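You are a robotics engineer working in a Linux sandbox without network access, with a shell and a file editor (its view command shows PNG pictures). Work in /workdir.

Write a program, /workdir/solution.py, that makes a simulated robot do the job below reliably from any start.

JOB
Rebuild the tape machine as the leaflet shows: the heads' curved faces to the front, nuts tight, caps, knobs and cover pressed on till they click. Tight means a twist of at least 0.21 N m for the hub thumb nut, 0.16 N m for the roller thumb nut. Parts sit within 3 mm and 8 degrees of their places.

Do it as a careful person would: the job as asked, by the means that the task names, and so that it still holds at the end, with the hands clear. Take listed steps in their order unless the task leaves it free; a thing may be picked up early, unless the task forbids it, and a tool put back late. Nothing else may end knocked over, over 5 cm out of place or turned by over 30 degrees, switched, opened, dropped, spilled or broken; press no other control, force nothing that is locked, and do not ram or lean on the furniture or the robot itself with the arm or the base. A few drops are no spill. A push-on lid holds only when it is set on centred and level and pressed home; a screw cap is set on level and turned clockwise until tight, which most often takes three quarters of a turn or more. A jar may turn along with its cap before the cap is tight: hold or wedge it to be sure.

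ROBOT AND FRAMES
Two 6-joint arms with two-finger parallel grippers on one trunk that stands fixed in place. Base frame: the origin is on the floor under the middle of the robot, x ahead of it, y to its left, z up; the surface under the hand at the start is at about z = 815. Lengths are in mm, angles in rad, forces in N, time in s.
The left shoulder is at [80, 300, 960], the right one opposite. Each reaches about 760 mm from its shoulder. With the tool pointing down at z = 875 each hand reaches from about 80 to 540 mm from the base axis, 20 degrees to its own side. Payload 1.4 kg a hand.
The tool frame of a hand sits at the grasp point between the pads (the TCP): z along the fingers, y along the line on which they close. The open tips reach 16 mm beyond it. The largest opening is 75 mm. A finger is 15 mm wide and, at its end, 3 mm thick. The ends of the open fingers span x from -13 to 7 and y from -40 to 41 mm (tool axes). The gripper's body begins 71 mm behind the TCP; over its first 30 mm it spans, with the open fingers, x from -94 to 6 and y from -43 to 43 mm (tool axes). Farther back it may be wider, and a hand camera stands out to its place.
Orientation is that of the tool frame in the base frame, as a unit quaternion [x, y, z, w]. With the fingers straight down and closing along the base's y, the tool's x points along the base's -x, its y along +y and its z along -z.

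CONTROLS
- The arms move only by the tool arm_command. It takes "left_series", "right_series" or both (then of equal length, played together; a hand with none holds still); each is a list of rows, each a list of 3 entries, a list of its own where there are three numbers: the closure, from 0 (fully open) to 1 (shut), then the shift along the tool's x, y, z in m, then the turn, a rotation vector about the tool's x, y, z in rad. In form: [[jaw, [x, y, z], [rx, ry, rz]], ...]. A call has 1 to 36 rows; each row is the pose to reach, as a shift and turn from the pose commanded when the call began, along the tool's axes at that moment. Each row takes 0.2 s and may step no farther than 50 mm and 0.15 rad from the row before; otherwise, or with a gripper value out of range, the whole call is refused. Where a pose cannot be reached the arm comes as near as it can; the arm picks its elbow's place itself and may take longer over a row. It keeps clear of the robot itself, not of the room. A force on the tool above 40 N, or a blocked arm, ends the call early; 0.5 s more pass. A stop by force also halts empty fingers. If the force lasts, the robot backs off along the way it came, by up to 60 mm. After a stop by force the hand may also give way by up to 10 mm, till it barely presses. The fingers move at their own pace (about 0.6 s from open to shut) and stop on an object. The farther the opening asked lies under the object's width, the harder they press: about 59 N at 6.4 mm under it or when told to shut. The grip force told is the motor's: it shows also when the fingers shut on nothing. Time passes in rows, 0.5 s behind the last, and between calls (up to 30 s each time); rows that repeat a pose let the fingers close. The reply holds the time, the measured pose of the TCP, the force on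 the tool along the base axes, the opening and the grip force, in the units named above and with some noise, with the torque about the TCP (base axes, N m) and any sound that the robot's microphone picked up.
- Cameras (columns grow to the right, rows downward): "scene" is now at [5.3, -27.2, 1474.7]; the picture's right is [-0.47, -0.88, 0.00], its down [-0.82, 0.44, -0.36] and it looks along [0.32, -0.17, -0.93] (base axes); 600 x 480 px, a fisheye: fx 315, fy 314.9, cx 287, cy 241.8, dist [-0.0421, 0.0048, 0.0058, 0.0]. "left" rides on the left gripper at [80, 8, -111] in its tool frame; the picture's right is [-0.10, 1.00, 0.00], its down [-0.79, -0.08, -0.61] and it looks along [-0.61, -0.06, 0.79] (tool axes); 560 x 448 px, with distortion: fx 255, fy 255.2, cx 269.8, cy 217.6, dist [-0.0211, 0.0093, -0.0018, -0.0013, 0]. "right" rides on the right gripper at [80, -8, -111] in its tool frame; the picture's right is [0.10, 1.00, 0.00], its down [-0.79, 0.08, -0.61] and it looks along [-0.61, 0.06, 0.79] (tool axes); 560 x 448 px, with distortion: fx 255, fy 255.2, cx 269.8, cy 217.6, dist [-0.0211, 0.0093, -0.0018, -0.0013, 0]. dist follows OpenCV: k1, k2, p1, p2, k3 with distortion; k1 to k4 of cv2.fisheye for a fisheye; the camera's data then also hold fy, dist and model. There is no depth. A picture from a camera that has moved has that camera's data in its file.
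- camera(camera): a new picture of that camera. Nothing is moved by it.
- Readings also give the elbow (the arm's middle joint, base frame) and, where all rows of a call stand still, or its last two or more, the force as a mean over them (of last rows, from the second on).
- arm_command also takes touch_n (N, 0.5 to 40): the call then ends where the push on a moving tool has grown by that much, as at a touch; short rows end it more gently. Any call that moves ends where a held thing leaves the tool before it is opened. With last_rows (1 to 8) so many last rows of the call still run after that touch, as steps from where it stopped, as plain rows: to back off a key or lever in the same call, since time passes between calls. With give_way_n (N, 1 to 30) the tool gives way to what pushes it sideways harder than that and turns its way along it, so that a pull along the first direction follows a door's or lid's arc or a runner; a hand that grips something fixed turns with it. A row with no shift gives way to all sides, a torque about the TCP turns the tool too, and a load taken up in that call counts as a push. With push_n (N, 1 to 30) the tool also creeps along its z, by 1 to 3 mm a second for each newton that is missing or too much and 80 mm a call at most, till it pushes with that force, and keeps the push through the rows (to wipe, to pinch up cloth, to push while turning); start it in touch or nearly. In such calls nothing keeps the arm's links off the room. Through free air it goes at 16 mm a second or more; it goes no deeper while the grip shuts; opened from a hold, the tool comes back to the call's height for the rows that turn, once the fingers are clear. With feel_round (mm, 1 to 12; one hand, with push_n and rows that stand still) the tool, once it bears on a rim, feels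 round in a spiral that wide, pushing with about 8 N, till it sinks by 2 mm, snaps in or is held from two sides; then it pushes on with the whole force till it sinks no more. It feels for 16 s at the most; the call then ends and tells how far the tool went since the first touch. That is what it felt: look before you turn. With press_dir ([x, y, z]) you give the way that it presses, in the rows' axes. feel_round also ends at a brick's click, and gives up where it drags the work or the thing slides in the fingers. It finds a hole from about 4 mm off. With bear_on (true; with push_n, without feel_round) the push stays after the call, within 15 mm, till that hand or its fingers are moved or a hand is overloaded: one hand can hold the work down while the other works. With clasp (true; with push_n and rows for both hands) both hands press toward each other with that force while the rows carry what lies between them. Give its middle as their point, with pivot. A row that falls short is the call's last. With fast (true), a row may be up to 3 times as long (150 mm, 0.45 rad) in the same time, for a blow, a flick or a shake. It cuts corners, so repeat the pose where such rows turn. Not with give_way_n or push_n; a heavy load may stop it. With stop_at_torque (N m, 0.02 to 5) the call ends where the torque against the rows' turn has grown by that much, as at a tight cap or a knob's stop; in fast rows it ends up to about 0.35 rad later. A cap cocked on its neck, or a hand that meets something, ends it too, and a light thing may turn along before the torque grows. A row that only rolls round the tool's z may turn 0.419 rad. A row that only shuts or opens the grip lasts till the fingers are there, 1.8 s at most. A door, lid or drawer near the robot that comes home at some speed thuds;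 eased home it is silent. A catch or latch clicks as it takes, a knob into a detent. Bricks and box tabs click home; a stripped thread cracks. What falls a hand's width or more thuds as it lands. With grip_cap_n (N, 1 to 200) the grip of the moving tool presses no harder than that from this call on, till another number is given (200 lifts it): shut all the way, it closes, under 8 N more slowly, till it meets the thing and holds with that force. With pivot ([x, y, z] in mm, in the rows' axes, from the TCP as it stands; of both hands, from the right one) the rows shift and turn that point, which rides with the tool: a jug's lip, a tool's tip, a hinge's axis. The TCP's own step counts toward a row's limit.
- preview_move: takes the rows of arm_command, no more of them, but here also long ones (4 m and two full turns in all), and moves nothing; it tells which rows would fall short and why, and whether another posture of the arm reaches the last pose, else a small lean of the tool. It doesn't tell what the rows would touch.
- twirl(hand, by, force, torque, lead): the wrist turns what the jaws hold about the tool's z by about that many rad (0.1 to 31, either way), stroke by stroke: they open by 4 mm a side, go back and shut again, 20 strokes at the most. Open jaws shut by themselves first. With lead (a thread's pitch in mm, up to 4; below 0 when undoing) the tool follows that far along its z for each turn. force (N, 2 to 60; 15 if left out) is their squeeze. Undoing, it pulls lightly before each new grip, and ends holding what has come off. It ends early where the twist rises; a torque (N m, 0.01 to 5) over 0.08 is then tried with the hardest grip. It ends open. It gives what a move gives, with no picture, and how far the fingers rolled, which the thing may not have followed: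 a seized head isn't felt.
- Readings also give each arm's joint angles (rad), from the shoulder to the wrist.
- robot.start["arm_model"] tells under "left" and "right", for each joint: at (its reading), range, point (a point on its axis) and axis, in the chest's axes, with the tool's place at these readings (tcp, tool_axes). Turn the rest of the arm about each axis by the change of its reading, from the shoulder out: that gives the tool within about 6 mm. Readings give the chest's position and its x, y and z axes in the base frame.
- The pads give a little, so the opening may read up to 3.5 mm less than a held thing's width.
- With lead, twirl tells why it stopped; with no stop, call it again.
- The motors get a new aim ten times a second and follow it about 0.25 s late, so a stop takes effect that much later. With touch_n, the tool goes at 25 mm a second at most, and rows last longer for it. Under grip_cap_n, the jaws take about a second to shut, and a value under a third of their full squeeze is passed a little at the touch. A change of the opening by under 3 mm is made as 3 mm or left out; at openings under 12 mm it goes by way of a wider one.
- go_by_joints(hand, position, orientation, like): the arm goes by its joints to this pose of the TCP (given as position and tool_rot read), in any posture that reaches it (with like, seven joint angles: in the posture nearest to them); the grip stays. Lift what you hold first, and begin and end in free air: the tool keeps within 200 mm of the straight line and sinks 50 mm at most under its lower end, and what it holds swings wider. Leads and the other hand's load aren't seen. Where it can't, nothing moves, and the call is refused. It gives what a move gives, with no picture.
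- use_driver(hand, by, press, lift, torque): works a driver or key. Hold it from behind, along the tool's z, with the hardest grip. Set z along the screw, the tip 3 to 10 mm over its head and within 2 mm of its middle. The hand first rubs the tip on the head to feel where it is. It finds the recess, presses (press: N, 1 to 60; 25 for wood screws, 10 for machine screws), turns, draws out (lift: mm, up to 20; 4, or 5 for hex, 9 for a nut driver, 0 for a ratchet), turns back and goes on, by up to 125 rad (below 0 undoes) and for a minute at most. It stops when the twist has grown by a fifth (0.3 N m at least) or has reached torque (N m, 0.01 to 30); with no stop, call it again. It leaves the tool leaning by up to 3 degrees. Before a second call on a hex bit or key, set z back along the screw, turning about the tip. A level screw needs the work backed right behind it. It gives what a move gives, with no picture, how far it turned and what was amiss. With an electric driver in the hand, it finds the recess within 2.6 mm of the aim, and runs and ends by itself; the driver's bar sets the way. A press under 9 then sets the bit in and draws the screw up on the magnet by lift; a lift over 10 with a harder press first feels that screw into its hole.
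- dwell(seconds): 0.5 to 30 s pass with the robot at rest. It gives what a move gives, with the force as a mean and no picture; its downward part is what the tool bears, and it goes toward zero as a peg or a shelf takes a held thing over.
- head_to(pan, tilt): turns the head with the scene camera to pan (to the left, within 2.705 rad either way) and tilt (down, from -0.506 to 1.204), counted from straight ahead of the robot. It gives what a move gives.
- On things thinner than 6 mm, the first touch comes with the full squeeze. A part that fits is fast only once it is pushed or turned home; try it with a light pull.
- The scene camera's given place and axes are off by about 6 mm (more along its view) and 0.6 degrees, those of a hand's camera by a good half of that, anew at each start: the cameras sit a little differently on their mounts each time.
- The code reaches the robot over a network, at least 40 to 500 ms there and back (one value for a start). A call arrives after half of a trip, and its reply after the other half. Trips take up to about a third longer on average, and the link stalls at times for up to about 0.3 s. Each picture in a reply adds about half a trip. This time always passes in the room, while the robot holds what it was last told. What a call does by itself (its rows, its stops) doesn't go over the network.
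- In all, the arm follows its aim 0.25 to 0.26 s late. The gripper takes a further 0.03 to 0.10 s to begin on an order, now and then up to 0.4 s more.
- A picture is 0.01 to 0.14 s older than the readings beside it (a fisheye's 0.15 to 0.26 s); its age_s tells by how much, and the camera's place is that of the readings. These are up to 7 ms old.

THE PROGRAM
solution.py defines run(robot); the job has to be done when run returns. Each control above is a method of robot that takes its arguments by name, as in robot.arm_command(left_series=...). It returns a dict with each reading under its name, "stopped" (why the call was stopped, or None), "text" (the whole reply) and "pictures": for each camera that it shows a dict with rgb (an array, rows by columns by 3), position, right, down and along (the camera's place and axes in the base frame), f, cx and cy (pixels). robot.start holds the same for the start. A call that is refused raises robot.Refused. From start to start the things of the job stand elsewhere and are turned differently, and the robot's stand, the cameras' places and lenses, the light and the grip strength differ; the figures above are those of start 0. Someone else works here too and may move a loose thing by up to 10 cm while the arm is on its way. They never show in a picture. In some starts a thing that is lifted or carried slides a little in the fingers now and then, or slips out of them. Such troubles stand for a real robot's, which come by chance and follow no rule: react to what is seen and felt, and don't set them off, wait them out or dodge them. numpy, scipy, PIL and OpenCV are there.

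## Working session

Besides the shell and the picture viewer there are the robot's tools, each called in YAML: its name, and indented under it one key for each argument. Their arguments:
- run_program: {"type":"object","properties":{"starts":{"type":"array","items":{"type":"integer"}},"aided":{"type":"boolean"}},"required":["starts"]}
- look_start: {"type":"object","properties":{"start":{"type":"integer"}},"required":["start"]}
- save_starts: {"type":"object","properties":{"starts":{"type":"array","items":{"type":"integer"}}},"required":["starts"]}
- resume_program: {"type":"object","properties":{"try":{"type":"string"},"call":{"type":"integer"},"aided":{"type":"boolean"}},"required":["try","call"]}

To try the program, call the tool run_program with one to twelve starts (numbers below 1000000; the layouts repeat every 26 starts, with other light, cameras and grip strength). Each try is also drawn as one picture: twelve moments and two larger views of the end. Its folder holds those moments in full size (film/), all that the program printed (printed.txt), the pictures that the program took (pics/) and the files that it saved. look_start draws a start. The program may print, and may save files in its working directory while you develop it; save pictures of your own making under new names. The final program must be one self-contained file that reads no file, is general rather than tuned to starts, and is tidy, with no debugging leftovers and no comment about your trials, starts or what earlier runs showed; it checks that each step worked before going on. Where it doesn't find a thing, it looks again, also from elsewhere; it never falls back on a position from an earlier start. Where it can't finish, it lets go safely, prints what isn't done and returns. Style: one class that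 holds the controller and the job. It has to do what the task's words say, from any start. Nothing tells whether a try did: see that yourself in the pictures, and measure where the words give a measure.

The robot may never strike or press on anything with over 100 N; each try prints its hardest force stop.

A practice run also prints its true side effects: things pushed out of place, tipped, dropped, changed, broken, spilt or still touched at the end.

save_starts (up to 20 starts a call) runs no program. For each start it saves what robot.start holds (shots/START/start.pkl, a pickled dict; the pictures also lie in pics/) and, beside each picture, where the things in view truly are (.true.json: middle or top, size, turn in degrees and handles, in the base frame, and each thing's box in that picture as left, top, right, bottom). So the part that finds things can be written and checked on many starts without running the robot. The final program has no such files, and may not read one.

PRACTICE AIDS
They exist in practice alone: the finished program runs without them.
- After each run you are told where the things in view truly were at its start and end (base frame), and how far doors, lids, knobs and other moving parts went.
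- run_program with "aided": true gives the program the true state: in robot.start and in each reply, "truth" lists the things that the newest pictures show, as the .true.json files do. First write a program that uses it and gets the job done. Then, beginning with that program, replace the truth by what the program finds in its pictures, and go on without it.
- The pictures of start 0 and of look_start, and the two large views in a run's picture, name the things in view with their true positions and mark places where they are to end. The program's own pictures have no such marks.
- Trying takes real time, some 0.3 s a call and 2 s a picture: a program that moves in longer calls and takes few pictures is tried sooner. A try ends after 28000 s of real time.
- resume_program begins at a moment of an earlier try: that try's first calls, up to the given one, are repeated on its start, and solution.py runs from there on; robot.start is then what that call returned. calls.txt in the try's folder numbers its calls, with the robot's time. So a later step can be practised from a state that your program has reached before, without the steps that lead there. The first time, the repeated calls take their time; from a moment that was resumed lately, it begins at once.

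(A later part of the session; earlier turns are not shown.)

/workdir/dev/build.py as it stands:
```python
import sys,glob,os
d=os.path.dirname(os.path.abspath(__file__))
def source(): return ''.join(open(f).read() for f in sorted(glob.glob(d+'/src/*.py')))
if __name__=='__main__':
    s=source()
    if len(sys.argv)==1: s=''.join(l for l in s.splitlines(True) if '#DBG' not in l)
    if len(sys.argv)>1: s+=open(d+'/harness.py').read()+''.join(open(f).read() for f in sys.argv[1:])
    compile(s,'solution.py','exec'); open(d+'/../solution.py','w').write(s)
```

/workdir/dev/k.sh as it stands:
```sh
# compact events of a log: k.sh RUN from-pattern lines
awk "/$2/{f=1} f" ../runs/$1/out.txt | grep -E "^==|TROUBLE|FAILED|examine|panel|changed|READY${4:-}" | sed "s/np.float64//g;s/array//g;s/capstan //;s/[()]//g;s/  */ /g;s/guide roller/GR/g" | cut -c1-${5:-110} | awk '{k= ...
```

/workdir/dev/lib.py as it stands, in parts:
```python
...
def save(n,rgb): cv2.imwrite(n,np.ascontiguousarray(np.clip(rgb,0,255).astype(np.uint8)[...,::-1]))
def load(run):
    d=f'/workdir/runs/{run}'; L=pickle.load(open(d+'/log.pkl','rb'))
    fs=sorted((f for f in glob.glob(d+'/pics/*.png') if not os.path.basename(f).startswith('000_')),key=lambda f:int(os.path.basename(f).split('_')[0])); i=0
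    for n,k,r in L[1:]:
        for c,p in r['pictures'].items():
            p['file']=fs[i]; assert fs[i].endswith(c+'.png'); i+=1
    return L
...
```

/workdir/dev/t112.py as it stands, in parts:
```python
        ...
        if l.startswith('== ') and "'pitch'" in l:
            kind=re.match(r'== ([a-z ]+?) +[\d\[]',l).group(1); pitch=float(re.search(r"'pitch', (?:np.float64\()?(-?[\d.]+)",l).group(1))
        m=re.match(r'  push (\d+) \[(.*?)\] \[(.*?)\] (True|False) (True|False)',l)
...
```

run_program:
  starts: [313,315,317]
  aided: true

```text
start 313: the program ran to its end; ended at 2288 s after 903 calls; force stops 1, the hardest at 40 N; side effects: none; picture: runs/043_start313/film.png
truly, at the start (base frame, mm): reel table middle [314.0, 97.0, 747.0], turned 26.0 degrees; hub adaptor middle [698.0, 139.0, 753.0], turned -23.0 degrees; guide roller middle [342.0, -13.0, 750.0], turned -95.0 degrees; reel table middle [654.0, -186.0, 747.0], turned -106.0 degrees; hub adaptor middle [655.0, -319.0, 753.0], turned -74.0 degrees; guide roller middle [329.0, -713.0, 750.0], turned -53.0 degrees; erase head middle [414.0, 71.0, 751.0], turned -78.0 degrees; record head middle [300.0, -79.0, 751.0], turned -91.0 degrees; playback head middle [542.0, -44.0, 751.0], turned -84.0 degrees; capstan sleeve middle [533.0, 237.0, 752.0], turned 85.0 degrees; pinch roller middle [429.0, -526.0, 750.0], turned -41.0 degrees; hub thumb nut middle [418.0, -56.0, 748.0], turned -118.0 degrees; roller cap middle [521.0, 141.0, 747.0], turned -51.0 degrees; level knob middle [448.0, 167.0, 750.0], turned -7.0 degrees; hub thumb nut middle [616.0, -487.0, 748.0], turned -77.0 degrees; level knob middle [347.0, -655.0, 750.0], turned 81.0 degrees
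truly, at the end (base frame, mm): reel table middle [530.0, -163.0, 822.0], turned -10.0 degrees; hub adaptor middle [530.0, -163.0, 842.0], turned -68.0 degrees; guide roller middle [430.0, -123.0, 825.0], turned -118.0 degrees; reel table middle [530.0, -393.0, 822.0], turned 175.0 degrees; hub adaptor middle [530.0, -393.0, 842.0], turned -97.0 degrees; guide roller middle [430.0, -433.0, 825.0], turned -9.0 degrees; erase head middle [433.0, -244.0, 831.0], turned -89.0 degrees; pinch roller middle [409.0, -372.0, 825.0], turned -4.0 degrees; hub thumb nut middle [530.0, -393.0, 863.0], turned -124.0 degrees; roller cap middle [430.0, -123.0, 843.0], turned -81.0 degrees; level knob middle [377.0, -153.0, 827.0], turned -36.0 degrees; hub thumb nut middle [530.0, -163.0, 863.0], turned -45.0 degrees; roller cap middle [430.0, -433.0, 843.0], turned 175.0 degrees; level knob middle [377.0, -208.0, 827.0], turned -174.0 degrees; head cover middle [435.0, -278.0, 832.0], turned -90.0 degrees; roller thumb nut middle [409.0, -372.0, 843.0], turned -45.0 degrees

start 315: the program ran to its end; ended at 1383 s after 545 calls; force stops 0; side effects: none; picture: runs/043_start315/film.png
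truly, at the start (base frame, mm): reel table middle [501.0, 514.0, 747.0], turned 3.0 degrees; hub adaptor middle [662.0, 263.0, 753.0], turned 119.0 degrees; guide roller middle [618.0, 490.0, 750.0], turned -142.0 degrees; reel table middle [703.0, -210.0, 747.0], turned -161.0 degrees; hub adaptor middle [455.0, -236.0, 753.0], turned -22.0 degrees; guide roller middle [381.0, -121.0, 750.0], turned 100.0 degrees; erase head middle [358.0, 209.0, 751.0], turned -57.0 degrees; record head middle [378.0, 150.0, 751.0], turned 162.0 degrees; playback head middle [420.0, 251.0, 751.0], turned -92.0 degrees; capstan sleeve middle [553.0, 390.0, 752.0], turned -72.0 degrees; pinch roller middle [378.0, -17.0, 750.0], turned 10.0 degrees; hub thumb nut middle [497.0, 326.0, 748.0], turned -59.0 degrees; level knob middle [457.0, 391.0, 750.0], turned -93.0 degrees; hub thumb nut middle [629.0, -269.0, 748.0], turned -65.0 degrees; roller cap middle [619.0, -451.0, 747.0], turned -90.0 degrees; level knob middle [563.0, -277.0, 750.0], turned -76.0 degrees
truly, at the end (base frame, mm): reel table middle [580.0, 137.0, 822.0], turned -41.0 degrees; hub adaptor middle [580.0, 137.0, 842.0], turned 127.0 degrees; guide roller middle [480.0, 177.0, 825.0], turned 172.0 degrees; reel table middle [580.0, -93.0, 822.0], turned 177.0 degrees; hub adaptor middle [580.0, -93.0, 842.0], turned -16.0 degrees; guide roller middle [480.0, -133.0, 825.0], turned 123.0 degrees; capstan sleeve middle [497.0, -66.0, 827.0], turned -43.0 degrees; pinch roller middle [459.0, -72.0, 825.0], turned -24.0 degrees; hub thumb nut middle [580.0, 137.0, 863.0], turned -88.0 degrees; roller cap middle [480.0, 177.0, 843.0], turned -14.0 degrees; level knob middle [427.0, 147.0, 827.0], turned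 -133.0 degrees; hub thumb nut middle [580.0, -93.0, 863.0], turned -58.0 degrees; roller cap middle [480.0, -133.0, 843.0], turned -52.0 degrees; level knob middle [427.0, 92.0, 827.0], turned -29.0 degrees; head cover middle [485.0, 22.0, 832.0], turned -90.0 degrees; roller thumb nut middle [459.0, -72.0, 843.0], turned -51.0 degrees

start 317: the program ran to its end; ended at 2141 s after 741 calls; force stops 1, the hardest at 41 N; side effects: tm table on the floor; picture: runs/043_start317/film.png
truly, at the start (base frame, mm): hub adaptor middle [268.0, 631.0, 753.0], turned 153.0 degrees; guide roller middle [471.0, 645.0, 750.0], turned -2.0 degrees; reel table middle [548.0, -230.0, 747.0], turned 47.0 degrees; hub adaptor middle [270.0, 50.0, 753.0], turned 11.0 degrees; erase head middle [358.0, 484.0, 751.0], turned -103.0 degrees; record head middle [246.0, 303.0, 751.0], turned -150.0 degrees; playback head middle [308.0, 390.0, 751.0], turned -105.0 degrees; capstan sleeve middle [290.0, 560.0, 752.0], turned -124.0 degrees; pinch roller middle [446.0, -302.0, 750.0], turned 168.0 degrees; level knob middle [422.0, 544.0, 750.0], turned -30.0 degrees; hub thumb nut middle [515.0, -105.0, 748.0], turned -83.0 degrees; roller cap middle [445.0, -228.0, 747.0], turned 136.0 degrees; level knob middle [370.0, -246.0, 750.0], turned -73.0 degrees; head cover middle [267.0, -148.0, 757.0], turned 41.0 degrees; roller thumb nut middle [369.0, -176.0, 748.0], turned -120.0 degrees; tape machine deck rewind key middle [299.0, 127.0, 785.0], slid to -0.0 (shut 0.0, open 2.0)
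truly, at the end (base frame, mm): hub adaptor middle [480.0, 287.0, 828.0], turned 93.0 degrees; guide roller middle [380.0, 327.0, 825.0], turned -43.0 degrees; reel table middle [480.0, 57.0, 822.0], turned 84.0 degrees; hub adaptor middle [480.0, 56.0, 842.0], turned -8.0 degrees; guide roller middle [380.0, 17.0, 825.0], turned -96.0 degrees; capstan sleeve middle [397.0, 84.0, 827.0], turned 172.0 degrees; pinch roller middle [359.0, 78.0, 825.0], turned -140.0 degrees; hub thumb nut middle [480.0, 287.0, 863.0], turned 72.0 degrees; roller cap middle [380.0, 327.0, 843.0], turned -109.0 degrees; level knob middle [327.0, 297.0, 827.0], turned -69.0 degrees; hub thumb nut middle [480.0, 57.0, 863.0], turned -76.0 degrees; roller cap middle [380.0, 17.0, 843.0], turned 166.0 degrees; level knob middle [327.0, 242.0, 827.0], turned -19.0 degrees; head cover middle [385.0, 172.0, 832.0], turned 90.0 degrees; roller thumb nut middle [359.0, 78.0, 843.0], turned -90.0 degrees
truly, parts that move: tape machine deck rewind key slides from 0 (shut) to 2 (open) mm: -0 at the start, -0 to -0 on the way, -0 at the end; tape machine deck record key slides from 0 (shut) to 2 (open) mm: -0 at the start, -0 to -0 on the way, -0 at the end; tape machine deck play key slides from 0 (shut) to 2 (open) mm: -0 at the start, -0 to -0 on the way, -0 at the end; tape machine deck stop key slides from 0 (shut) to 2 (open) mm: -0 at the start, -0 to -0 on the way, -0 at the end
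```

```bash
cd /workdir/dev; cp final_040.py ../solution.py; for s in 317 313; do echo "--- $s"; ./k.sh 043_start$s 'READY' 200 | grep -vE "^== (erase|record|playback|roller|level|pinch|sleeve|hub thumb)" | head -60; done
```

```text
--- 317
READY 547.0 5 MISS hub adaptor[-154 -122]; MISS head cover[-157 -320]; MISS GR[140 6]; EXTRA head cover[-160 2
 TROUBLE 751.9 the playback head did not go onto its post
 examine 254 True playback head [0 0 1] [-100. -48. 0.] 2.6 97 125 T[ 1. 0. -0.] 0
 examine 256 True playback head [0 0 1] [-99. -48. 0.] 2.6 104 125 T[ 0. -0. -0.] 0
 examine 258 True playback head [0 0 1] [-99. -48. 0.] 2.6 96 111 T[ 0. -0. -0.] 0
== aside head cover 1172.3 384 [-161. 261.] 'left', 0.1, 0.8, [-160., 380., -75.]
== push head cover 1220.3 394 [-248. 184.] False
== push head cover 1220.3 394 [-248. 184.] False
== head cover 1252.0 396 [-161. 379.] True 'left', 0.0, 0.2, 'pitch', 0.0, ''
== GR 1298.4 419 [ 46. 474.] True 'left', 0.4, 1.3, 'pitch', 0.4, ''
== GR 1332.3 435 [ 193. -203.] True 'right', 2.1, 6.9, 'pitch', 0.7, ''
== reel table 1447.3 490 [ 122. -401.] True 'right', 0.5, 1.9, 'pitch', 0.5, ''
== reel table 1478.2 504 [144. 232.] True 'left', 0.3, 1.2, 'pitch', 0.3, ''
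== hub adaptor 1517.5 521 [-156. 460.] True 'left', 0.0, 0.0, 'pitch', 0.1, ''
 changed hub adaptor [-156. 460.]
 examine 534 False hub adaptor [0 0 1] [-157. 459. -75.] -0.0 191 227 T[ 1. -0. 0.] 0
 examine 536 False hub adaptor [0 0 1] [-157. 459. -75.] -0.0 212 236 T[1. 0. 0.] 0
 examine 538 False hub adaptor [0 0 1] [-157. 459. -75.] -0.0 202 229 T[1. 0. 0.] 0
== hub adaptor 1556.8 539 [-157. 459.] True 'left', 0.0, 0.0, 'pitch', 0.1, ''
== hub adaptor 1597.3 557 [-161. -36.] True 'right', 7.5, 11.5, 'pitch', 0.7, ''
--- 313
READY 401.1 1 MISS reel table[180 92]; MISS hub thumb nut[ 142 -209]; off head cover 13; EXTRA hub thumb nut[-
 changed playback head [ 77. 232.]
 changed playback head [-95. 167.]
 TROUBLE 565.5 the playback head does not sit well in the fingers
 examine 225 True playback head [0 0 1] [-101. 171. 0.] -1.0 102 115 T[ 1. -0. -0.] 0
 examine 227 True playback head [0 0 1] [-101. 171. 0.] -1.0 99 111 T[ 1. -0. -0.] 0
 changed sleeve [ 78. 513.]
== head cover 928.1 343 [-120. -302.] True 'right', 0.3, 0.6, 'pitch', 0.0, ''
== GR 972.7 366 [-146. -441.] True 'right', 0.2, 1.1, 'pitch', 0.2, ''
== GR 997.7 379 [-132. 263.] True 'right', 0.2, 1.0, 'pitch', 0.0, ''
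== reel table 1122.2 438 [-158. 374.] True 'right', 0.2, 1.1, 'pitch', 0.2, ''
== reel table [ 0 0 -1] 1185.1 465 [163. 226.] True 'left', 3.5, 3.5, 'pitch', 0.9, ''
 TROUBLE 1223.3 the fingers did not come down round the reel table
== reel table [ 0 0 -1] 1224.8 481 [166. 225.] True 'left', 4.5, 4.5, 'pitch', 0.9, ''
== regrip reel table left 1239.3 488 -1.0 -0.66 0.88 0.0 [-120. 400. -75.] 1.6239321433139735
 TROUBLE 1256.7 the reel table does not sit well in the fingers
 examine 510 True reel table [-1 0 0] [ -92. -194. 0.] -1.6 75 162 
 examine 512 True reel table [-1 0 0] [ -92. -194. 0.] -1.6 37 121 
 panel reel table [ -92. -194. 0.] 0.38
 examine 516 True reel table [-1 0 0] [104. 112. 0.] 0.5 30 161 
 examine 519 True reel table [-1 0 0] [114. 120. 0.] 0.0 55 162 
 panel reel table [114. 120. 0.] 0.31
 examine 552 True reel table [ 0 0 -1] [-134. 352. -75.] 0.0 115 169 
 examine 554 False reel table [ 0 0 -1] [-136. 353. -75.] -0.0 114 166 
 examine 557 False reel table [ 0 0 -1] [-136. 353. -75.] -0.0 115 169 
== reel table [ 0 0 -1] 1417.2 558 [-136. 353.] True 'left', 0.2, 0.2, 'pitch', 0.0, ''
== regrip reel table left 1432.6 564 2.0 -0.0 -0.65 0.0 [-120. 440. -75.] 2.4743357812578486
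== regrip reel table left 1447.1 572 1.0 0.92 -0.65 0.0 [-120. 440. -75.] 1.5755935177316864
== regrip reel table left 1465.7 580 -0.0 0.94 0.0 0.07 [-40. 360. -75.] 3.176055630778544
 examine 593 True reel table [ 0 0 -1] [-121. 380. -75.] -0.0 125 169 T[2. 1. 0.] 0
 examine 595 True reel table [ 0 0 -1] [-120. 379. -75.] -0.0 138 169 T[1. 2. 0.] 0
== reel table [ 0 0 -1] 1502.0 598 [-120. 379.] True 'left', 0.2, 0.2, 'pitch', 0.0, ''
== regrip reel table left 1519.6 604 -2.0 0.0 0.88 0.0 [-40. 360. -75.] 0.7780954144294107
== regrip reel table left 1532.7 612 -1.0 -0.7 0.88 0.0 [-120. 440. -75.] 1.5575990452388386
== regrip reel table left 1553.6 621 0.0 -0.69 0.0 0.07 [-120. 440. -75.] 3.236503352184327
 examine 634 False reel table [ 0 0 -1] [-117. 375. -75.] -0.0 119 169 
 examine 637 False reel table [ 0 0 -1] [-116. 376. -75.] 0.0 137 169 
 examine 639 True reel table [ 0 0 -1] [-116. 376. -75.] 0.0 118 169 
== reel table [ 0 0 -1] 1599.7 640 [-116. 376.] True 'left', 0.2, 0.2, 'pitch', 0.0, ''
== regrip reel table left 1614.0 646 2.0 -0.0 -0.65 0.0 [-120. 440. -75.] 2.3365611309924468
== regrip reel table left 1628.3 654 1.0 0.92 -0.65 0.0 [-120. 440. -75.] 1.5646864781608518
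== regrip reel table left 1646.1 662 -0.0 0.95 0.0 0.07 [-40. 360. -75.] 3.0400622376997726
 examine 675 True reel table [ 0 0 -1] [-122. 377. -75.] -0.0 126 169 T[2. 2. 0.] 0
 examine 677 False reel table [0 0 1] [-121. 378. -75.] 0.0 143 159 T[1. 1. 0.] 0
 examine 679 False reel table [0 0 1] [-121. 378. -75.] 0.0 138 160 T[1. 1. 0.] 0
== reel table 1682.5 680 [-121. 378.] True 'right', 0.2, 1.1, 'pitch', 0.2, ''
== hub adaptor 1739.5 703 [221. 417.] False 'left', 0.6, 1.3, 'pitch', 0.8, ''
== hub adaptor 1771.6 715 [-19. 98.] True 'right', 0.0, 0.1, 'pitch', 0.2, ''
== hub adaptor 1814.5 735 [178. -38.] True 'right', 12.1, 12.3, 'pitch', 0.4, 'blind'
 changed level knob [-126. -381.]
```

```bash
cd /workdir/dev; F='s/np.float64//g;s/array//g;s/[()]//g;s/  */ /g'; awk '/^== reel table 1478/{f=1} /^== hub adaptor 1597/{f=0} f' ../runs/043_start317/out.txt | sed "$F" | cut -c1-160 | head -70; python3 - <<'E'
import pickle
for s in (317,313):
    L=pickle.load(open(f'../runs/043_start{s}/log.pkl','rb'))
    for i,(n,k,r) in enumerate(L):
        if r.get('stopped') and 'torque' not in r['stopped'] or 'heard' in r.get('text','') and 'thud' in r['text']: print(s,i,r['time'],r.get('stopped'),r['text'].partition('heard')[2][:80].replace('\n',' '),r['left_position'],r['right_position'],r['left_contact_force'])
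E
```

```text
317 486 1443.5 stopped in row 3 (left hand): the force on the tool passed its limit at 41 N (the readings are from after the stop); the commanded pose is now the measured one : snap stops so far: 1, the hardest at 41 N stopped in row 3 (left hand): the fo [377.5, 326.4, 851.1] [94.5, -550.2, 995.6] [0.2, -0.6, 1.0]
317 533 1544.7 None : thud stops so far: 1, the hardest at 41 N [248.8, 666.8, 904.4] [94.1, -549.7, 995.3] [1.6, 1.3, 1.1]
317 723 2107.4 stopped in row 7 (right hand): the arm was blocked; the commanded pose is now the measured one  [91.6, 549.9, 996.1] [324.6, 231.1, 837.0] [-0.6, -0.5, 0.7]
313 58 165.6 stopped in row 5 (right hand): the force on the tool passed its limit at 40 N (the readings are from after the stop); the commanded pose is now the measured one  [89.8, 547.5, 994.1] [650.0, -179.3, 785.9] [-0.3, 0.9, 0.7]
313 407 1059.6 stopped in row 6 (right hand): the arm was blocked; the commanded pose is now the measured one : snap stops so far: 2, the hardest at 40 N stopped in row 6 (right hand): the a [89.1, 546.8, 994.6] [420.0, -438.8, 867.4] [0.5, -0.4, 0.2]
```

```bash
cd /workdir/dev; F='s/np.float64//g;s/array//g;s/[()]//g;s/  */ /g'; sed "$F" ../runs/043_start317/out.txt | awk '/^== reel table 1478/{f=1} /^== hub adaptor 1597/{f=0} f' | cut -c1-160 | head -70; sed -n 515,540p ../runs/043_start317/calls.txt | tr '\n' ';'
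```

```text
== reel table 1478.2 504 [144. 232.] True 'left', 0.3, 1.2, 'pitch', 0.3, ''
 measure 506 True [0.4 0.1 0.3] [ 0.2 -2. -0.1] 120 150
 settle [ 2.74 -1.34 -1.28]
 settle [ 1.53 -0.86 4.7 ]
 settle [ 0.55 -0.15 0.77]
 measure 510 False [1.2 1.5 1.2] [ 0.3 0.7 -0.5] 105 117
 down [-0. 0.34 -3.27]
 grip 54.5 56.0 [ 0.09 -0.78 0.57]
 held 513 True [0.3 0.2 0.5] [ 0. 0.4 -0. 0.1] 121 140 
 peck [0.75 5.95] [ 0.99 3.46 50.84] 52.0 6.9
 peck [ 0.75 -0.25] [ 1.49 -0.74 50.53] 50.8 10.4
 peck [0.25 0. ] [-0.06 1.15 38.88] 50.7 0.0
 IN reel table 3 sight [ 0.69 -0.16 -0.71] across [0.12 0.99] middle [ 0.8 -0.18] landed [-0.06 1.15 38.88] top -1.32
 home [ 0.24 0.96 16.91] [ 0.4 -0.3 0.1]
 home [0.67 0.89 0.19] [ 0.4 -0.3 3.8]
 height 520 True -0.8 felt 0.2 [0.2 0.6] 0.0 109 138 askew [ 0.2 0.6 -0.9] 109 138 T[1. 1. 0.] 0
== hub adaptor 1517.5 521 [-156. 460.] True 'left', 0.0, 0.0, 'pitch', 0.1, ''
 changed hub adaptor [-156. 460.]
 search ['hub adaptor'] 0 6745
 examine 534 False hub adaptor [0 0 1] [-157. 459. -75.] -0.0 191 227 T[ 1. -0. 0.] 0
 examine 536 False hub adaptor [0 0 1] [-157. 459. -75.] -0.0 212 236 T[1. 0. 0.] 0
 examine 538 False hub adaptor [0 0 1] [-157. 459. -75.] -0.0 202 229 T[1. 0. 0.] 0
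== hub adaptor 1556.8 539 [-157. 459.] True 'left', 0.0, 0.0, 'pitch', 0.1, ''
 measure 540 False [1.3 1.2 1.1] [1.3 1.8 0.6] 172 224
 settle [ 4.13 1.87 -2.88]
 settle [1.79 0.44 2.03]
 measure 543 False [1.3 1.3 1.1] [ 1.2 -0.8 -0.1] 187 212
 down [ 0.86 -2.37 -1.7 ]
 grip 36.4 38.0 [-0.03 0.65 1.2 ]
 held 546 True [ 0.4 0.2 -0.3] [ 0.3 0.4 -0. -0.2] 170 214 
 peck [0.8 5.95] [ 1.07 5.1 37.21] 38.0 7.8
 peck [ 0.5 -0.25] [ 0.43 -0.77 37.19] 37.2 11.0
 peck [0.75 0.25] [ 0.48 0.35 25.61] 37.2 2.3
 IN hub adaptor 3 sight [ 0.54 -0.14 -0.83] across [0.13 0.99] middle [ 0.62 -0.16] landed [ 0.48 0.35 25.61] top -0.8
 home [-0.23 0.09 25.88] [ 4.7 -1.1 12.2]
 peck [ 0.75 -0.25] [ 0.21 0.63 13.03] 25.9 1.0
 home [ 0.35 0.44 -6.8 ] [-0.2 -0.2 -0.5]
 height 554 True 1.7 felt -6.8 [0.5 0.1] -0.0 48 198 askew [-0.5 0.6 5.6] 46 192 T[ 1. 0. -14.] 0
 height 556 True -10.4 felt -6.8 [ 0.5 -0.1] -0.0 184 210 askew [ 1. -0.2 -8.5] 196 210 T[ 1. 0. -14.] 0
515 1508.9 s arm_command;516 1511.2 s arm_command;517 1513.1 s arm_command;518 1515.0 s arm_command;519 1517.5 s arm_command;520 1517.7 s camera;521 1523.3 s arm_command;522 1523.5 s camera;523 1528.3 s arm_command;524 1529.8 s head_to;525 1530.9 s dwell;526 1531.1 s camera;527 1532.9 s head_to;528 1534.1 s dwell;529 1534.3 s camera;530 1535.9 s head_to;531 1537.1 s dwell;532 1537.3 s camera;533 1544.7 s arm_command;534 1544.9 s camera;535 1550.7 s arm_command;536 1550.9 s camera;537 1556.8 s arm_command;538 1557.0 s camera;539 1563.3 s arm_command;540 1563.5 s camera;
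```

```bash
cd /workdir/dev; python3 - <<'E'
import pickle
L=pickle.load(open('../runs/043_start317/log.pkl','rb'))
for i in (517,518,519,521,523,533):
    n,k,r=L[i]; s=k.get('left_series')
    print(i,n,r['left_position'],r['left_gripper_width'],r['left_grip_force'],s and (len(s),[round(75*(1-x[0]),1) for x in s[:3]+s[-1:]],[[round(1000*v) for v in x[1]] for x in s[:4]+s[-1:]]))
from PIL import Image
import glob
fs=[glob.glob(f'../runs/043_start317/pics/{c}_*.png')[0] for c in (520,522)]
M=Image.new('RGB',(1120,448))
for i,f in enumerate(fs): M.paste(Image.open(f).rotate(180),(560*i,0))
M.save('m.png'); print(fs)
E
```

```text
517 arm_command [477.1, 287.4, 846.7] 54.5 54.0 (6, [0.0, 0.0, 0.0, 0.0], [[1, 0, 3], [2, 0, 8], [4, 0, 13], [5, 0, 18], [7, 1, 23]])
518 arm_command [477.4, 287.3, 830.0] 54.5 53.6 (6, [0.0, 0.0, 0.0, 0.0], [[1, 0, 2], [2, 0, 7], [3, 0, 12], [5, 0, 17], [6, 0, 21]])
519 arm_command [470.5, 286.9, 838.1] 63.5 0.1 (8, [0.0, 0.0, 0.0, 63.5], [[2, -1, 0], [5, -1, 0], [6, -2, 0], [6, -2, 0], [1, -1, -18]])
521 arm_command [268.5, 624.0, 798.2] 53.6 15.8 (16, [52.0, 52.0, 52.0, 52.0], [[-5, 0, -19], [-16, 0, -59], [-14, 34, -69], [-5, 76, -72], [228, 324, -10]])
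523 arm_command [88.6, 549.0, 995.3] 53.6 15.9 (9, [52.0, 52.0, 52.0, 52.0], [[3, 9, -18], [15, 34, -50], [31, 57, -82], [51, 77, -113], [151, 119, -202]])
533 arm_command [248.8, 666.8, 904.4] 74.7 0.0 (7, [75.0, 75.0, 75.0, 75.0], [[-19, -9, 6], [-54, -31, 20], [-85, -59, 35], [-110, -91, 51], [-137, -146, 90]])Traceback (most recent call last):
  File "<stdin>", line 8, in <module>
IndexError: list index out of range
```

```bash
cd /workdir/dev; sed -n 1,135p src/40_models.py; grep -n -A28 "^def merit" src/*.py | cut -d- -f3- | cut -c1-170
```

```text
# ------------------------------------------------------------------------------------------------------------ solids
# A solid is an upright box with rounded corners: x, y, yaw, half depth, half width, corner radius, foot, top.

def block(x, y, deep, wide, foot, top, yaw=0.0):
    return [x, y, yaw, deep, wide, 0, foot, top]


def cylinder(x, y, radius, foot, top):
    return [x, y, 0, 0, 0, radius, foot, top]


def distances(points, solids, most=20.0):
    """How far points are from the nearest solid, up to a limit; below 0 inside."""
    x, y, z = points.reshape(-1, 3).T.copy()
    nearest = np.full(len(x), float(most))
    for cx, cy, yaw, deep, wide, radius, foot, top in solids:
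        reach = np.hypot(deep, wide) + radius + most
        near = np.flatnonzero((z < top + most) & (np.abs(x - cx) < reach) & (np.abs(y - cy) < reach))
        if len(near):
            dx, dy = x[near] - cx, y[near] - cy
            along = np.abs(dx * np.cos(yaw) + dy * np.sin(yaw)) - deep
            across = np.abs(dy * np.cos(yaw) - dx * np.sin(yaw)) - wide
            gap = corner_distance(corner_distance(along, across) - radius, np.maximum(foot - z[near], z[near] - top))
            nearest[near] = np.minimum(nearest[near], gap)
    return nearest.reshape(points.shape[:-1])


def corner_distance(first, second):
    return np.hypot(np.maximum(first, 0), np.maximum(second, 0)) + np.minimum(np.maximum(first, second), 0)


def first_hits(origins, directions, solids, margin=0.0):
    """How far rays run before they enter one of the solids, each taken as a box."""
    origins, directions = np.broadcast_arrays(origins, directions)
    nearest = np.full(origins.shape[:-1], np.inf)
    for x, y, yaw, deep, wide, radius, foot, top in solids:
        axes, half = about(2, yaw), np.array([deep + 0.9 * radius, wide + 0.9 * radius, (top - foot) / 2]) + margin
        pace = 1 / (directions @ axes + 1e-12)
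        middle, spread = (((x, y, (foot + top) / 2) - origins) @ axes) * pace, half * np.abs(pace)
        enter, leave = (middle - spread).max(-1), (middle + spread).min(-1)
        nearest = np.where((enter < leave) & (leave > 0), np.minimum(nearest, enter), nearest)
    return nearest


def unblocked(points, eye, solids, margin=0.5, slack=3.0):
    """Whether points are seen from a place.  What lies within the slack in front of a point doesn't count."""
    return first_hits(eye, unit(points - eye), solids, margin) > np.linalg.norm(points - eye, axis=-1) - slack


TABS = [block(130, y, 11, 16, TABLE, TABLE + 4) for y in (120, -120)]   # they fix the case to the table


def machine_solids():
    """The case, its keys, the head plate, the meters, the tabs and the posts."""
    return ([block(0, 0, 125, 200, TABLE, 1), block(-126, -93, 5, 63, -36, -24), block(-40, 0, 17, 50, 0, 4),
             block(60, 0, 17.5, 57.5, 0, 4), *TABS]
            + [cylinder(*place, radius, 0, height) for places, radius, height in POSTS for place in places])


def part_solids(kind, frame):
    x, y, z = frame[:3, 3]
    if kind.box:
        return [block(x, y, *kind.box, z, z + kind.height, heading_of(frame))]
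    return [cylinder(x, y, kind.radius, z, z + kind.height)]


def part_hull(kind):
    """Points round a part's foot and top."""
    if kind.box:
        steps = np.linspace(-1, 1, 11)
        rim = np.vstack([vectors(*pair, 0) for s in (1, -1) for pair in ((steps, s), (s, steps))]) * (*kind.box, 0)
    else:
        rim = circle(20) * kind.radius
    return np.vstack([rim, rim + kind.height * UP])


# ------------------------------------------------------------------------------------------------------------- parts

def turned_hull(kind, axes):
    """Points round a part's outline when it is turned by these axes."""
    hull = part_hull(kind) if kind.box else np.vstack([circle(20) * radius + height * UP for radius, height, _ in kind.profile])
    return hull @ axes.T


def resting(kind, axes):
    """The pose of a part, turned by these axes, that rests on the ground with its middle over the origin."""
    hull = turned_hull(kind, axes)
    return pose(-np.r_[(hull.min(0) + hull.max(0))[:2] / 2, hull[:, 2].min()], axes)


def fallen_kinds(kind):
    """The ways in which a part may lie after a fall, each as a kind of its own.  One with a flange lies aslant."""
    rolls, slant = [1] if kind is COVER else range(4 if kind.box else 1), 0.23 * (kind.name == "hub adaptor")
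    turns = [about(1, QUARTER + slant) @ about(2, roll * QUARTER) for roll in rolls] + [about(1, np.pi)] * (kind.name not in SAME_BOTH_WAYS)
    for axes in turns:
        deep, wide, height = np.ptp(turned_hull(kind, axes), axis=0) / (2, 2, 1)
        box = (deep, wide) if kind.box or axes[2, 2] > -0.5 else None
        waist = height / 2 if box and not kind.box else height - kind.floor
        yield Record(**{**vars(kind), "attitude": resting(kind, axes), "box": box, "radius": np.hypot(*box) if box else wide,
                        "height": height, "waist": waist, "grip": 2 * wide, "floor": 0.0})


FALLEN = {kind: list(fallen_kinds(kind)) for kind in KINDS.values()}


def attitudes(kind):
    """Each way in which a part may stand or lie, with each of some headings."""
    return [(shape, axes) for shape in (kind, *FALLEN[kind]) for axes in about(2, np.arange(12 if shape.box else 1) * np.pi / 6)]


def swollen(frame, kind, share):
    """A part's pose, with its size changed about its middle: outlines never show a size quite truly."""
    share = np.asarray(share)[..., None]
    return frame @ pose(-share * UP * kind.height / 2, (1 + share[..., None]) * np.eye(3))


def new_part(kind, frame, suspect=False):
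    """A thing that has been seen.  Its votes tell how well each kind has fitted it; a suspect may have fallen over."""
    return Record(kind=kind, pose=frame, in_hand=None, seat=None, seated=False, handy=False, moves=0, failures=0,
                  misses=0, votes={}, sharpness=0.0, suspect=suspect, handled=False, passed_over=False)


def apart(first, second):
    """Under 1 where two sightings lie so near that they must be of one thing."""
    small, large = sorted((first, second), key=lambda thing: thing.kind.radius)
    outside = distances(small.pose[:3, 3] + 7 * UP, part_solids(large.kind, large.pose))
    return min(np.linalg.norm((small.pose - large.pose)[:3, 3]) / 26, 0.5 + outside / 12)


def head_front(across):
    """The x of a head's curved face."""
    return -11.5 + 6 * np.abs(across / 11.5) ** 2.4


src/45_find.py:88:def merit(view, kind, fit):
    """How well a fit shows a part."""
    return fit.hits * fit.share * (0.3 + face_contrast(view, kind, fit.pose))


def lines_of_sight(view):
    """The direction in which every other pixel of every other row looks."""
    def direction(slopes):
        size = np.linalg.norm(slopes, axis=-1, keepdims=True) + 1e-9
        return np.concatenate([slopes * np.sin(size) / size, np.cos(size)] if view.fisheye else [slopes, 1 + 0 * size], -1)

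    wanted = np.stack(np.meshgrid(*(np.arange(0.5, count, 2) for count in view.image.shape[1::-1])), -1)
    slopes = (wanted - view.centre) / view.focal
    for _ in range(4):
        slopes += (wanted - pixels(view, direction(slopes))) / view.focal
    return unit(direction(slopes)) @ view.pose[:3, :3].T


def read_colours(view, table, solids):
    """Note for each pixel how far it can see, whether it shows bare table or case, and how much it speaks for each paint."""
    def enlarged(layer):
        return cv2.resize(layer.astype(np.float32), view.image.shape[1::-1], interpolation=cv2.INTER_NEAREST)

    eye, rays = view.pose[:3, 3], lines_of_sight(view)
    to_table = (TABLE - eye[2]) / np.minimum(rays[..., 2], -1e-3)
    blocked = first_hits(eye, rays, solids, 2.0)
    blocked[rays @ view.pose[:3, 2] < 0.45] = 0
    view.depth = enlarged(np.minimum(blocked, 2000)) * (view.hidden == 0)
    ground = eye + rays * to_table[..., None]
```

```bash
cd /workdir/dev; F='s/np.float64//g;s/array//g;s/[()]//g;s/  */ /g'; sed "$F" ../runs/043_start313/out.txt | grep -n -E "^==|TROUBLE|examine|now|search|READY|lowered|changed" | awk '/^[0-9]+:== reel table 1122/{g=1} !(r&&!g){print} /READY/{r=1}' | cut -c1-170 | head -50; sed -n 1,48p lib.py
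```

```text
1: search ['reel table', 'hub thumb nut'] 0 2241
2: search ['reel table'] 1 976
3:== push reel table 90.5 34 [176. 92.] 'right', -0.62, False, [0., 1.], 135, 52, 6.1, [-0.35, 0.11, 0.93]
4:== rake right 90.5 34 [-126. -292. -75.] inf
5:== aside head cover 90.5 34 [-126. -292.] 'right', 0.0, 0.8, [-100., -10., 0.]
6: search ['head cover'] 0 3600
7:== push reel table 112.1 46 [176. 92.] 'right', -0.62, False, [0., 1.], 135, 52, 6.1, [-0.35, 0.11, 0.93]
8: examine 47 False head cover [0 0 1] [ -92. -352. -75.] 0.3 113 117 
9: examine 50 True head cover [0 0 1] [ -92. -352. -75.] 0.3 110 117 
10: examine 52 False head cover [0 0 1] [ -92. -352. -75.] 0.3 93 117 
11:== aside reel table 143.5 53 [176. 92.] 'right', 10.5, 12.3, [-40., 280., -75.]
15: TROUBLE 165.6 stopped in row 5 right hand: the force on the tool passed its limit at 40 N the readings are from after the stop; the commanded pose is now the measured
17:== aside hub thumb nut 172.1 64 [ 141. -209.] 'right', 7.3, 8.1, [-120., 320., -75.]
28:== aside reel table 211.0 79 [178. 93.] 'right', 12.1, 13.9, [-40., 280., -75.]
38: TROUBLE 240.8 what the fingers met is not as wide as the reel table
39: search ['reel table'] 0 2464
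40: examine 96 True reel table [0 0 1] [181. 93. -75.] 0.0 109 155 T[2. 0. 0.] 0
41: examine 99 True reel table [0 0 1] [181. 93. -75.] -0.0 138 156 T[2. 0. 0.] 0
42: examine 102 True reel table [ 0 0 -1] [181. 93. -75.] 0.0 143 169 T[2. 0. 0.] 0
43:== push reel table 276.4 103 [181. 93.] 'right', -1.05, False, [-0.13, 0.99], 135, 58, 7.0, [-0.11, -0.01, 0.99]
44:== rake right 276.4 103 [ -92. -352. -75.] inf
45:== aside head cover 276.4 103 [ -92. -352.] 'right', 0.8, 1.9, [-100., -10., 0.]
54:== push reel table 310.1 114 [181. 93.] 'right', -1.05, False, [-0.13, 0.99], 135, 58, 7.0, [-0.11, -0.01, 0.99]
55:== rake right 310.1 114 [-100. -9. 0.] 0.4994165736003335
62:== push reel table 323.0 120 [181. 93.] 'right', -1.05, False, [-0.13, 0.99], 135, 91, 7.0, [-0.11, -0.01, 0.99]
63:== regrip head cover right 323.0 120 -1 0.95 0.52 0.0 [ 40. -300. -75.] 1.1051963461748122
69:== push reel table 340.3 128 [181. 93.] 'right', -1.05, True, [-0.13, 0.99], 135, 130, 7.0, [-0.11, -0.01, 0.99]
74: lowered 0 [-0.63 0.15 -3.15] [-10.8 -0.9 -0.4]
81: now True reel table [163. 226.] T[ 4. -0. 0.] 0
82:== regrip head cover right 370.5 142 -1.0 0.52 0.98 0.0 [-60. 280. -75.] 1.1537156597950664
89:READY 401.1 1 MISS reel table[180 92]; MISS hub thumb nut[ 142 -209]; off head cover 13; EXTRA hub thumb nut[-112 321]; EXTRA reel table[163 226]
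328:== reel table 1122.2 438 [-158. 374.] True 'right', 0.2, 1.1, 'pitch', 0.2, ''
353:== reel table [ 0 0 -1] 1185.1 465 [163. 226.] True 'left', 3.5, 3.5, 'pitch', 0.9, ''
362: TROUBLE 1223.3 the fingers did not come down round the reel table
363:== reel table [ 0 0 -1] 1224.8 481 [166. 225.] True 'left', 4.5, 4.5, 'pitch', 0.9, ''
371:== regrip reel table left 1239.3 488 -1.0 -0.66 0.88 0.0 [-120. 400. -75.] 1.6239321433139735
376: TROUBLE 1256.7 the reel table does not sit well in the fingers
377: search ['reel table'] 0 7507
378: examine 510 True reel table [-1 0 0] [ -92. -194. 0.] -1.6 75 162 
379: examine 512 True reel table [-1 0 0] [ -92. -194. 0.] -1.6 37 121 
380: examine 514 True reel table [-1 0 0] [ -92. -194. 0.] -1.6 32 159 
382: examine 516 True reel table [-1 0 0] [104. 112. 0.] 0.5 30 161 
383: examine 519 True reel table [-1 0 0] [114. 120. 0.] 0.0 55 162 
384: examine 521 True reel table [-1 0 0] [114. 120. 0.] 0.0 46 162 
386: search ['reel table'] 1 452
387: search ['reel table'] 2 452
388: search ['reel table'] 3 259
389: search ['reel table'] 4 259
390: search ['reel table'] 5 78
391: search ['reel table'] 6 78
"""offline: the program's code, plus replay of logged runs"""
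import build,pickle,glob,json,os
def say(*a): pass
exec(compile(build.source(),'src','exec'))
np.set_printoptions(precision=2,suppress=True,linewidth=200)
def save(n,rgb): cv2.imwrite(n,np.ascontiguousarray(np.clip(rgb,0,255).astype(np.uint8)[...,::-1]))
def load(run):
    d=f'/workdir/runs/{run}'; L=pickle.load(open(d+'/log.pkl','rb'))
    fs=sorted((f for f in glob.glob(d+'/pics/*.png') if not os.path.basename(f).startswith('000_')),key=lambda f:int(os.path.basename(f).split('_')[0])); i=0
    for n,k,r in L[1:]:
        for c,p in r['pictures'].items():
            p['file']=fs[i]; assert fs[i].endswith(c+'.png'); i+=1
    return L
def rgb(p): return cv2.imread(p['file'])[...,::-1]
class Refused(Exception): pass
class Replay:
    Refused=Refused
    def __init__(s,run): s.L=load(run); s.start=s.L[0][2]; s.i=0; s.t=0; s.log=[]
    def __getattr__(s,n):
        def f(**k):
            s.i+=1
            if s.i>=len(s.L): raise EOFError
            m,kk,r=s.L[s.i]
            if m!=n: raise EOFError(f'diverged at {s.i}: {m} vs {n}')
            s.t=r.get('time',s.t); s.last=r
            return {**r,'pictures':{c:{**p,'rgb':rgb(p)} for c,p in r['pictures'].items()}}
        return f
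def grid(ims,cols):
    H=max(i.shape[0] for i in ims);W=max(i.shape[1] for i in ims)
    M=np.zeros((-(-len(ims)//cols)*H,cols*W,3),np.uint8)
    for k,i in enumerate(ims): M[k//cols*H:k//cols*H+i.shape[0],k%cols*W:k%cols*W+i.shape[1]]=np.clip(i,0,255)
    return M
def cached(n):
    C=pickle.load(open(f'/workdir/dev/cache/{n}.pkl','rb'))
    C['views']=[Record(**{**w,'image':w['image'].astype(np.float32),'hidden':w['hidden'].astype(np.uint8)}) for w in C['views']]
    C['arms']={h:Record(**a) for h,a in C['arms'].items()}
    return Record(**C)
def crop(v,p,half_mm,size=200,rot=None):
    """crop round a 3D point"""
    c=project(v,np.array([p],float))[0]; dist=np.linalg.norm(v.pose[:3,3]-p); s=half_mm/dist*v.focal[0]/(size/2)
    if rot is None: rot=not v.fisheye
    g=(np.arange(size)-size/2+.5)*s*(-1 if rot else 1)
    m=np.stack(np.broadcast_arrays(c[0]+g[None],c[1]+g[:,None]),-1).astype(np.float32)
    im=cv2.remap(v.image,m[...,0],m[...,1],cv2.INTER_CUBIC)
    return im,(lambda q:(project(v,q)-c)/s*(-1 if rot else 1)+size/2-.5)
def run_views(run):
    L=load(run); V={}
    for i,w in pickle.load(open(f'/workdir/runs/{run}/views.pkl','rb')).items():
```

```bash
cd /workdir/dev; sed -n 1,90p src/45_find.py; grep -n -B2 -A26 "^KINDS\|^PAINTS\|^SAME_BOTH" src/10_head.py | cut -c1-170 | sed -n 1,75p
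```

```text
# ---------------------------------------------------------------------------------------------------- finding things

def part_faces(kind):
    """Spots on a part that may show, as rows of place (3), normal (3), area and the number of their paint."""
    shape, paints = kind.upright, list(PAINTS)
    top, side, steel, black = (paints.index(paint) for paint in (*shape.paints, "steel", "black"))
    half, step = shape.box or (shape.grip / 2,) * 2, max(2.5, shape.radius / 5.5)
    x, y = (np.ravel(a) for a in np.meshgrid(*((np.arange(n) + 0.5) / n * 2 * h - h for h in half for n in [round(2 * h / step)])))
    area, radius, head = 4 * half[0] * half[1] / len(x), np.hypot(x, y), shape.name in HEAD_HUES
    if shape.box:
        along = np.linspace(-0.8, 0.8, 5)
        rim = np.vstack([vectors(*pair, 0) for s in (1, -1) for pair in ((along, s), (s, along))])
        normals, rim = np.trunc(rim), rim * (*half, 0)
        plain = (rim[:, 0] > -5.5) | (not head)
        rim, normals = rim[plain], normals[plain]
        widths, bright = np.abs(normals[:, :2]) @ half[::-1] * 2 / 5, head & (x < -5.5)
        on_top = on_foot = (x > head_front(y)) | (not head)
        holes = head & (np.min([np.hypot(x - hole[0], y - hole[1]) for hole in HEAD_HOLES], 0) < 2.3)
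    else:
        normals = circle(14)
        rim, widths = normals * half[0], np.full(14, 2 * np.pi * half[0] / 14)
        on_foot, holes, bright = radius < half[0] - 0.5, radius < shape.bore, (radius < 9.3) & (shape.name == "pinch roller")
        on_top = on_foot & (radius > shape.profile[-1, 0])
    faces = [np.column_stack([vectors(x, y, z), np.tile(normal, (len(x), 1)), np.full(len(x), area), paint])[kept]
             for z, normal, paint, kept in ((shape.height, UP, np.where(bright, steel, top), on_top),
                                            (0, -UP, np.select([holes, bright], [black, steel], side), on_foot))]
    for share in (0.2, 0.5, 0.8)[shape.fit == "screw":]:
        faces.append(np.column_stack([rim + share * shape.height * UP, normals, widths * shape.height / 3, np.full(len(rim), side)]))
    if head and kind.attitude[2, 0] < -0.5:
        faces.append(np.array([(head_front(y), y, z, -1, 0, 0, 58, steel) for y in (-7, 0, 7) for z in (5, 11.5, 18)]))
    faces = np.vstack(faces)
    faces[:, :3], faces[:, 3:6] = carried(kind.attitude, faces[:, :3]), faces[:, 3:6] @ kind.attitude[:3, :3].T
    faces[:, 7] += faces[:, 5] < 0.6
    return faces[faces[:, 5] > -0.5]


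FACES = {shape: part_faces(shape) for kind in KINDS.values() for shape in (kind, *FALLEN[kind])}


def tones(image):
    """Colours as brightness, redness and greenness."""
    red, green, blue = np.moveaxis(np.log(image + 8), -1, 0)
    return np.stack([(red + green + blue) / 3, red - blue, green - (red + blue) / 2], -1)


PANEL_GRID = plan_grid(4 - DECK_HALF, DECK_HALF - 4, 2, 8.0)


def panel_tones(view):
    return tones(sample(cv2.GaussianBlur(view.image, (0, 0), 0.8), project(view, PANEL_GRID)))


def tone_density(tone, paint):
    """How likely tones, taken against the table's, are for a paint: its middle tone and its spread."""
    middle, spread = np.array(paint, np.float32).reshape(2, 3)
    return (1 + (((tone - middle) / spread) ** 2).sum(-1) / 5) ** -4 * (0.073 / spread.prod())


def head_spots():
    """Spots on a head, as rows of place (3), normal (3) and 1 where they are coloured, 0 where they are steel."""
    across, along, heights = np.array([-9.5, -5, 0, 5, 9.5]), np.array([[-2.0], [3], [8]]), np.array([[5.0], [11], [18]])
    patches = [(vectors(head_front(across), across, heights), unit(vectors(-1, across / 9, 0)), 0),
               (vectors(11.5, 0.8 * across, heights), (1, 0, 0), 1)]
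    for side, end in ((1, 23), (-1, 0)):
        patches += [(vectors(-8, across / 2, end), side * UP, 0), (vectors(along, 0.8 * across, end), side * UP, 1),
                    (vectors(along.T, 12 * side, heights), (0, side, 0), 1)]
    return np.vstack([np.concatenate([places, normals + 0 * places, coloured + 0 * places[..., :1]], -1).reshape(-1, 7)
                      for places, normals, coloured in patches])


HEAD_SPOTS = head_spots()


def face_contrast(view, kind, frame):
    """How much more of its colour a head shows on its body than on its steel face, where a pose has these."""
    if kind.name not in HEAD_HUES:
        return 0.3
    frame = frame @ kind.attitude
    places = carried(frame, HEAD_SPOTS[:, :3])
    facing = np.maximum(((HEAD_SPOTS[:, 3:6] @ frame[:3, :3].T) * unit(view.pose[:3, 3] - places)).sum(1) - 0.1, 0) + 1e-6
    hues = tones(sample(view.image, project(view, places))) @ HEAD_HUES[kind.name]
    body, face = facing * HEAD_SPOTS[:, 6], facing * (1 - HEAD_SPOTS[:, 6])
    return np.clip((np.average(hues, weights=body) - np.average(hues, weights=face)) * min(face.sum() / 0.3, 1), -0.15, 0.3)


def merit(view, kind, fit):
    """How well a fit shows a part."""
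    return fit.hits * fit.share * (0.3 + face_contrast(view, kind, fit.pose))
55-
56-# Its parts, with the paints of top and side.  A head has its curved face toward its own -x.
57:KINDS = {kind.name: kind for kind in (
58-    box_kind("erase head", ("red", "red"), "loose", 11.5, 12, 23),
59-    box_kind("record head", ("blue", "blue"), "loose", 11.5, 12, 23),
60-    box_kind("playback head", ("green", "green"), "loose", 11.5, 12, 23),
61-    box_kind("head cover", ("cream", "cream"), "click", 20.5, 53.5, 34),
62-    round_kind("pinch roller", ("black", "black"), "loose", 4.2,
63-               (16, 0, 0), (18, 2, 0), (18, 18, 0), (16, 20, 0), (9.3, 20, 1), (4.2, 20, 1)),
64-    round_kind("capstan sleeve", ("brass", "brass"), "loose", 4.05,
65-               (7.6, 0, 1), (8, 0.4, 0), (8, 23.6, 0), (7.6, 24, 0), (4.05, 24, 1)),
66-    round_kind("roller thumb nut", ("brass", "brass"), "screw", 4.05,
67-               (8, 0, 1), (8, 4.5, 0), (12.6, 4.5, 0), (13, 4.9, 0), (13, 14.8, 0), (11.8, 16, 0), (4.05, 16, 1),
68-               floor=3.5, torque=0.16, pitch=1.4),
69-    round_kind("guide roller", ("white", "white"), "loose", 4.1,
70-               (14, 0, 1), (14, 4, 1), (12.35, 5.5, 0), (12.35, 14.5, 0), (14, 16, 0), (14, 20, 1), (4.1, 20, 1)),
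71-    round_kind("roller cap", ("yellow", "yellow"), "click", 4.1, (9.7, 0, 0), (10, 0.3, 0), (10, 12.5, 0), (8.8, 14, 0)),
72-    round_kind("reel table", ("black", "steel"), "loose", 4.1,
73-               (27, 0, 1), (28, 1, 0), (28, 12.3, 0), (25.8, 12.3, 1), (25.8, 14, 0)),
74-    round_kind("hub adaptor", ("orange", "orange"), "loose", 4.05,
75-               (24, 0, 1), (24, 3.5, 1), (19, 3.5, 1), (19, 22.6, 1), (16, 26, 1), (4.05, 26, 1), grip=38.0, floor=4.0),
76-    round_kind("hub thumb nut", ("black", "black"), "screw", 4.1,
77-               (9, 0, 1), (9, 4.6, 0), (15.5, 4.6, 0), (16, 5.1, 0), (16, 14.5, 0), (14.5, 16, 0), (4.1, 16, 1),
78-               floor=3.5, torque=0.21, pitch=1.2),
79-    round_kind("level knob", ("steel", "black"), "click", 3.1, (11.5, 0, 1), (12, 0.5, 0), (12, 17.5, 0), (10.55, 20, 1)))}
80:SAME_BOTH_WAYS = ("pinch roller", "capstan sleeve", "guide roller")
81-HEAD_HOLES, HEAD_SEAM, COVER_WALL = ((3, 6), (3, -6)), 10.0, 3.0
82:PAINTS = {  # brightness, redness and greenness against the table's, and the spread of each
83-    "black": (-0.9, 0.48, -0.04, 0.35, 0.12, 0.04), "black shade": (-1.25, 0.15, -0.03, 0.45, 0.2, 0.04),
84-    "blue": (0, -0.25, -0.07, 0.2, 0.15, 0.04), "blue shade": (-0.9, -0.5, -0.05, 0.3, 0.2, 0.04),
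85-    "brass": (-0.16, 1.3, 0.12, 0.3, 0.4, 0.1), "brass shade": (-0.75, 0.8, 0.14, 0.3, 0.45, 0.1),
86-    "cream": (0.6, 0.57, -0.02, 0.15, 0.08, 0.03), "cream shade": (0.03, 0.57, -0.01, 0.3, 0.12, 0.03),
87-    "green": (-0.1, 0.33, 0.36, 0.2, 0.12, 0.12), "green shade": (-0.9, 0, 0.3, 0.3, 0.2, 0.12),
88-    "orange": (0.04, 1.55, 0.04, 0.2, 0.35, 0.06), "orange shade": (-0.5, 1.9, 0.03, 0.3, 0.4, 0.08),
89-    "red": (-0.13, 1.3, -0.41, 0.2, 0.3, 0.12), "red shade": (-0.85, 1.05, -0.48, 0.3, 0.35, 0.15),
90-    "steel": (0.2, 0.49, -0.04, 0.28, 0.12, 0.03), "steel shade": (-0.45, 0.15, -0.03, 0.35, 0.2, 0.03),
91-    "white": (0.58, 0.43, -0.05, 0.15, 0.08, 0.03), "white shade": (0.2, 0.43, -0.05, 0.3, 0.1, 0.03),
92-    "yellow": (0.25, 1.2, 0.23, 0.15, 0.35, 0.08), "yellow shade": (-0.15, 1.25, 0.26, 0.25, 0.4, 0.1)}
93-HEAD_HUES = {"erase head": (0, 0.15, -1), "record head": (0, -0.6, 0), "playback head": (0, 0, 1)}
94-BARE_TABLE, ANY_PAINT = (-0.05, 0, 0, 0.2, 0.05, 0.02), (-0.2, 0.5, 0, 0.7, 0.6, 0.15)
95-SHADOWS = [(-0.5, 0.03, 0, 0.25, 0.06, 0.02), (-1.2, 0.23, 0, 0.25, 0.06, 0.03)]
96-CASE_PAINTS = [(-0.5, 0.7, -0.1, 0.45, 0.28, 0.03), (-0.8, 0.42, -0.03, 0.35, 0.14, 0.03), (0.3, 0.6, -0.03, 0.13, 0.07, 0.02)]
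97-LEAFLET_STEPS = [  # what goes where, and at which height its foot comes to rest
98-    ("erase head", [(-43, 34)], 4), ("record head", [(-43, 0)], 4), ("playback head", [(-43, -34)], 4),
99-    ("pinch roller", [PINCH_POST], 0), ("capstan sleeve", [CAPSTAN], 0), ("roller thumb nut", [PINCH_POST], 20),
100-    ("head cover", [(-40, 0)], 0), ("guide roller", GUIDES, 0), ("roller cap", GUIDES, 21), ("reel table", SPINDLES, 0),
101-    ("hub adaptor", SPINDLES, 14), ("hub thumb nut", SPINDLES, 40), ("level knob", SHAFTS, 2)]
102-COUNTS = {name: len(places) for name, places, _ in LEAFLET_STEPS}
103-SEATS = {name: [(*place, height) for place in places] for name, places, height in LEAFLET_STEPS}
104-COVER = KINDS["head cover"]
105-
106-# The arms.
107-FULL_OPENING = 75.0
108-SHELF = (163, 420, 778, 855)   # under the shoulders: its front, half width, foot and top in the base frame
```

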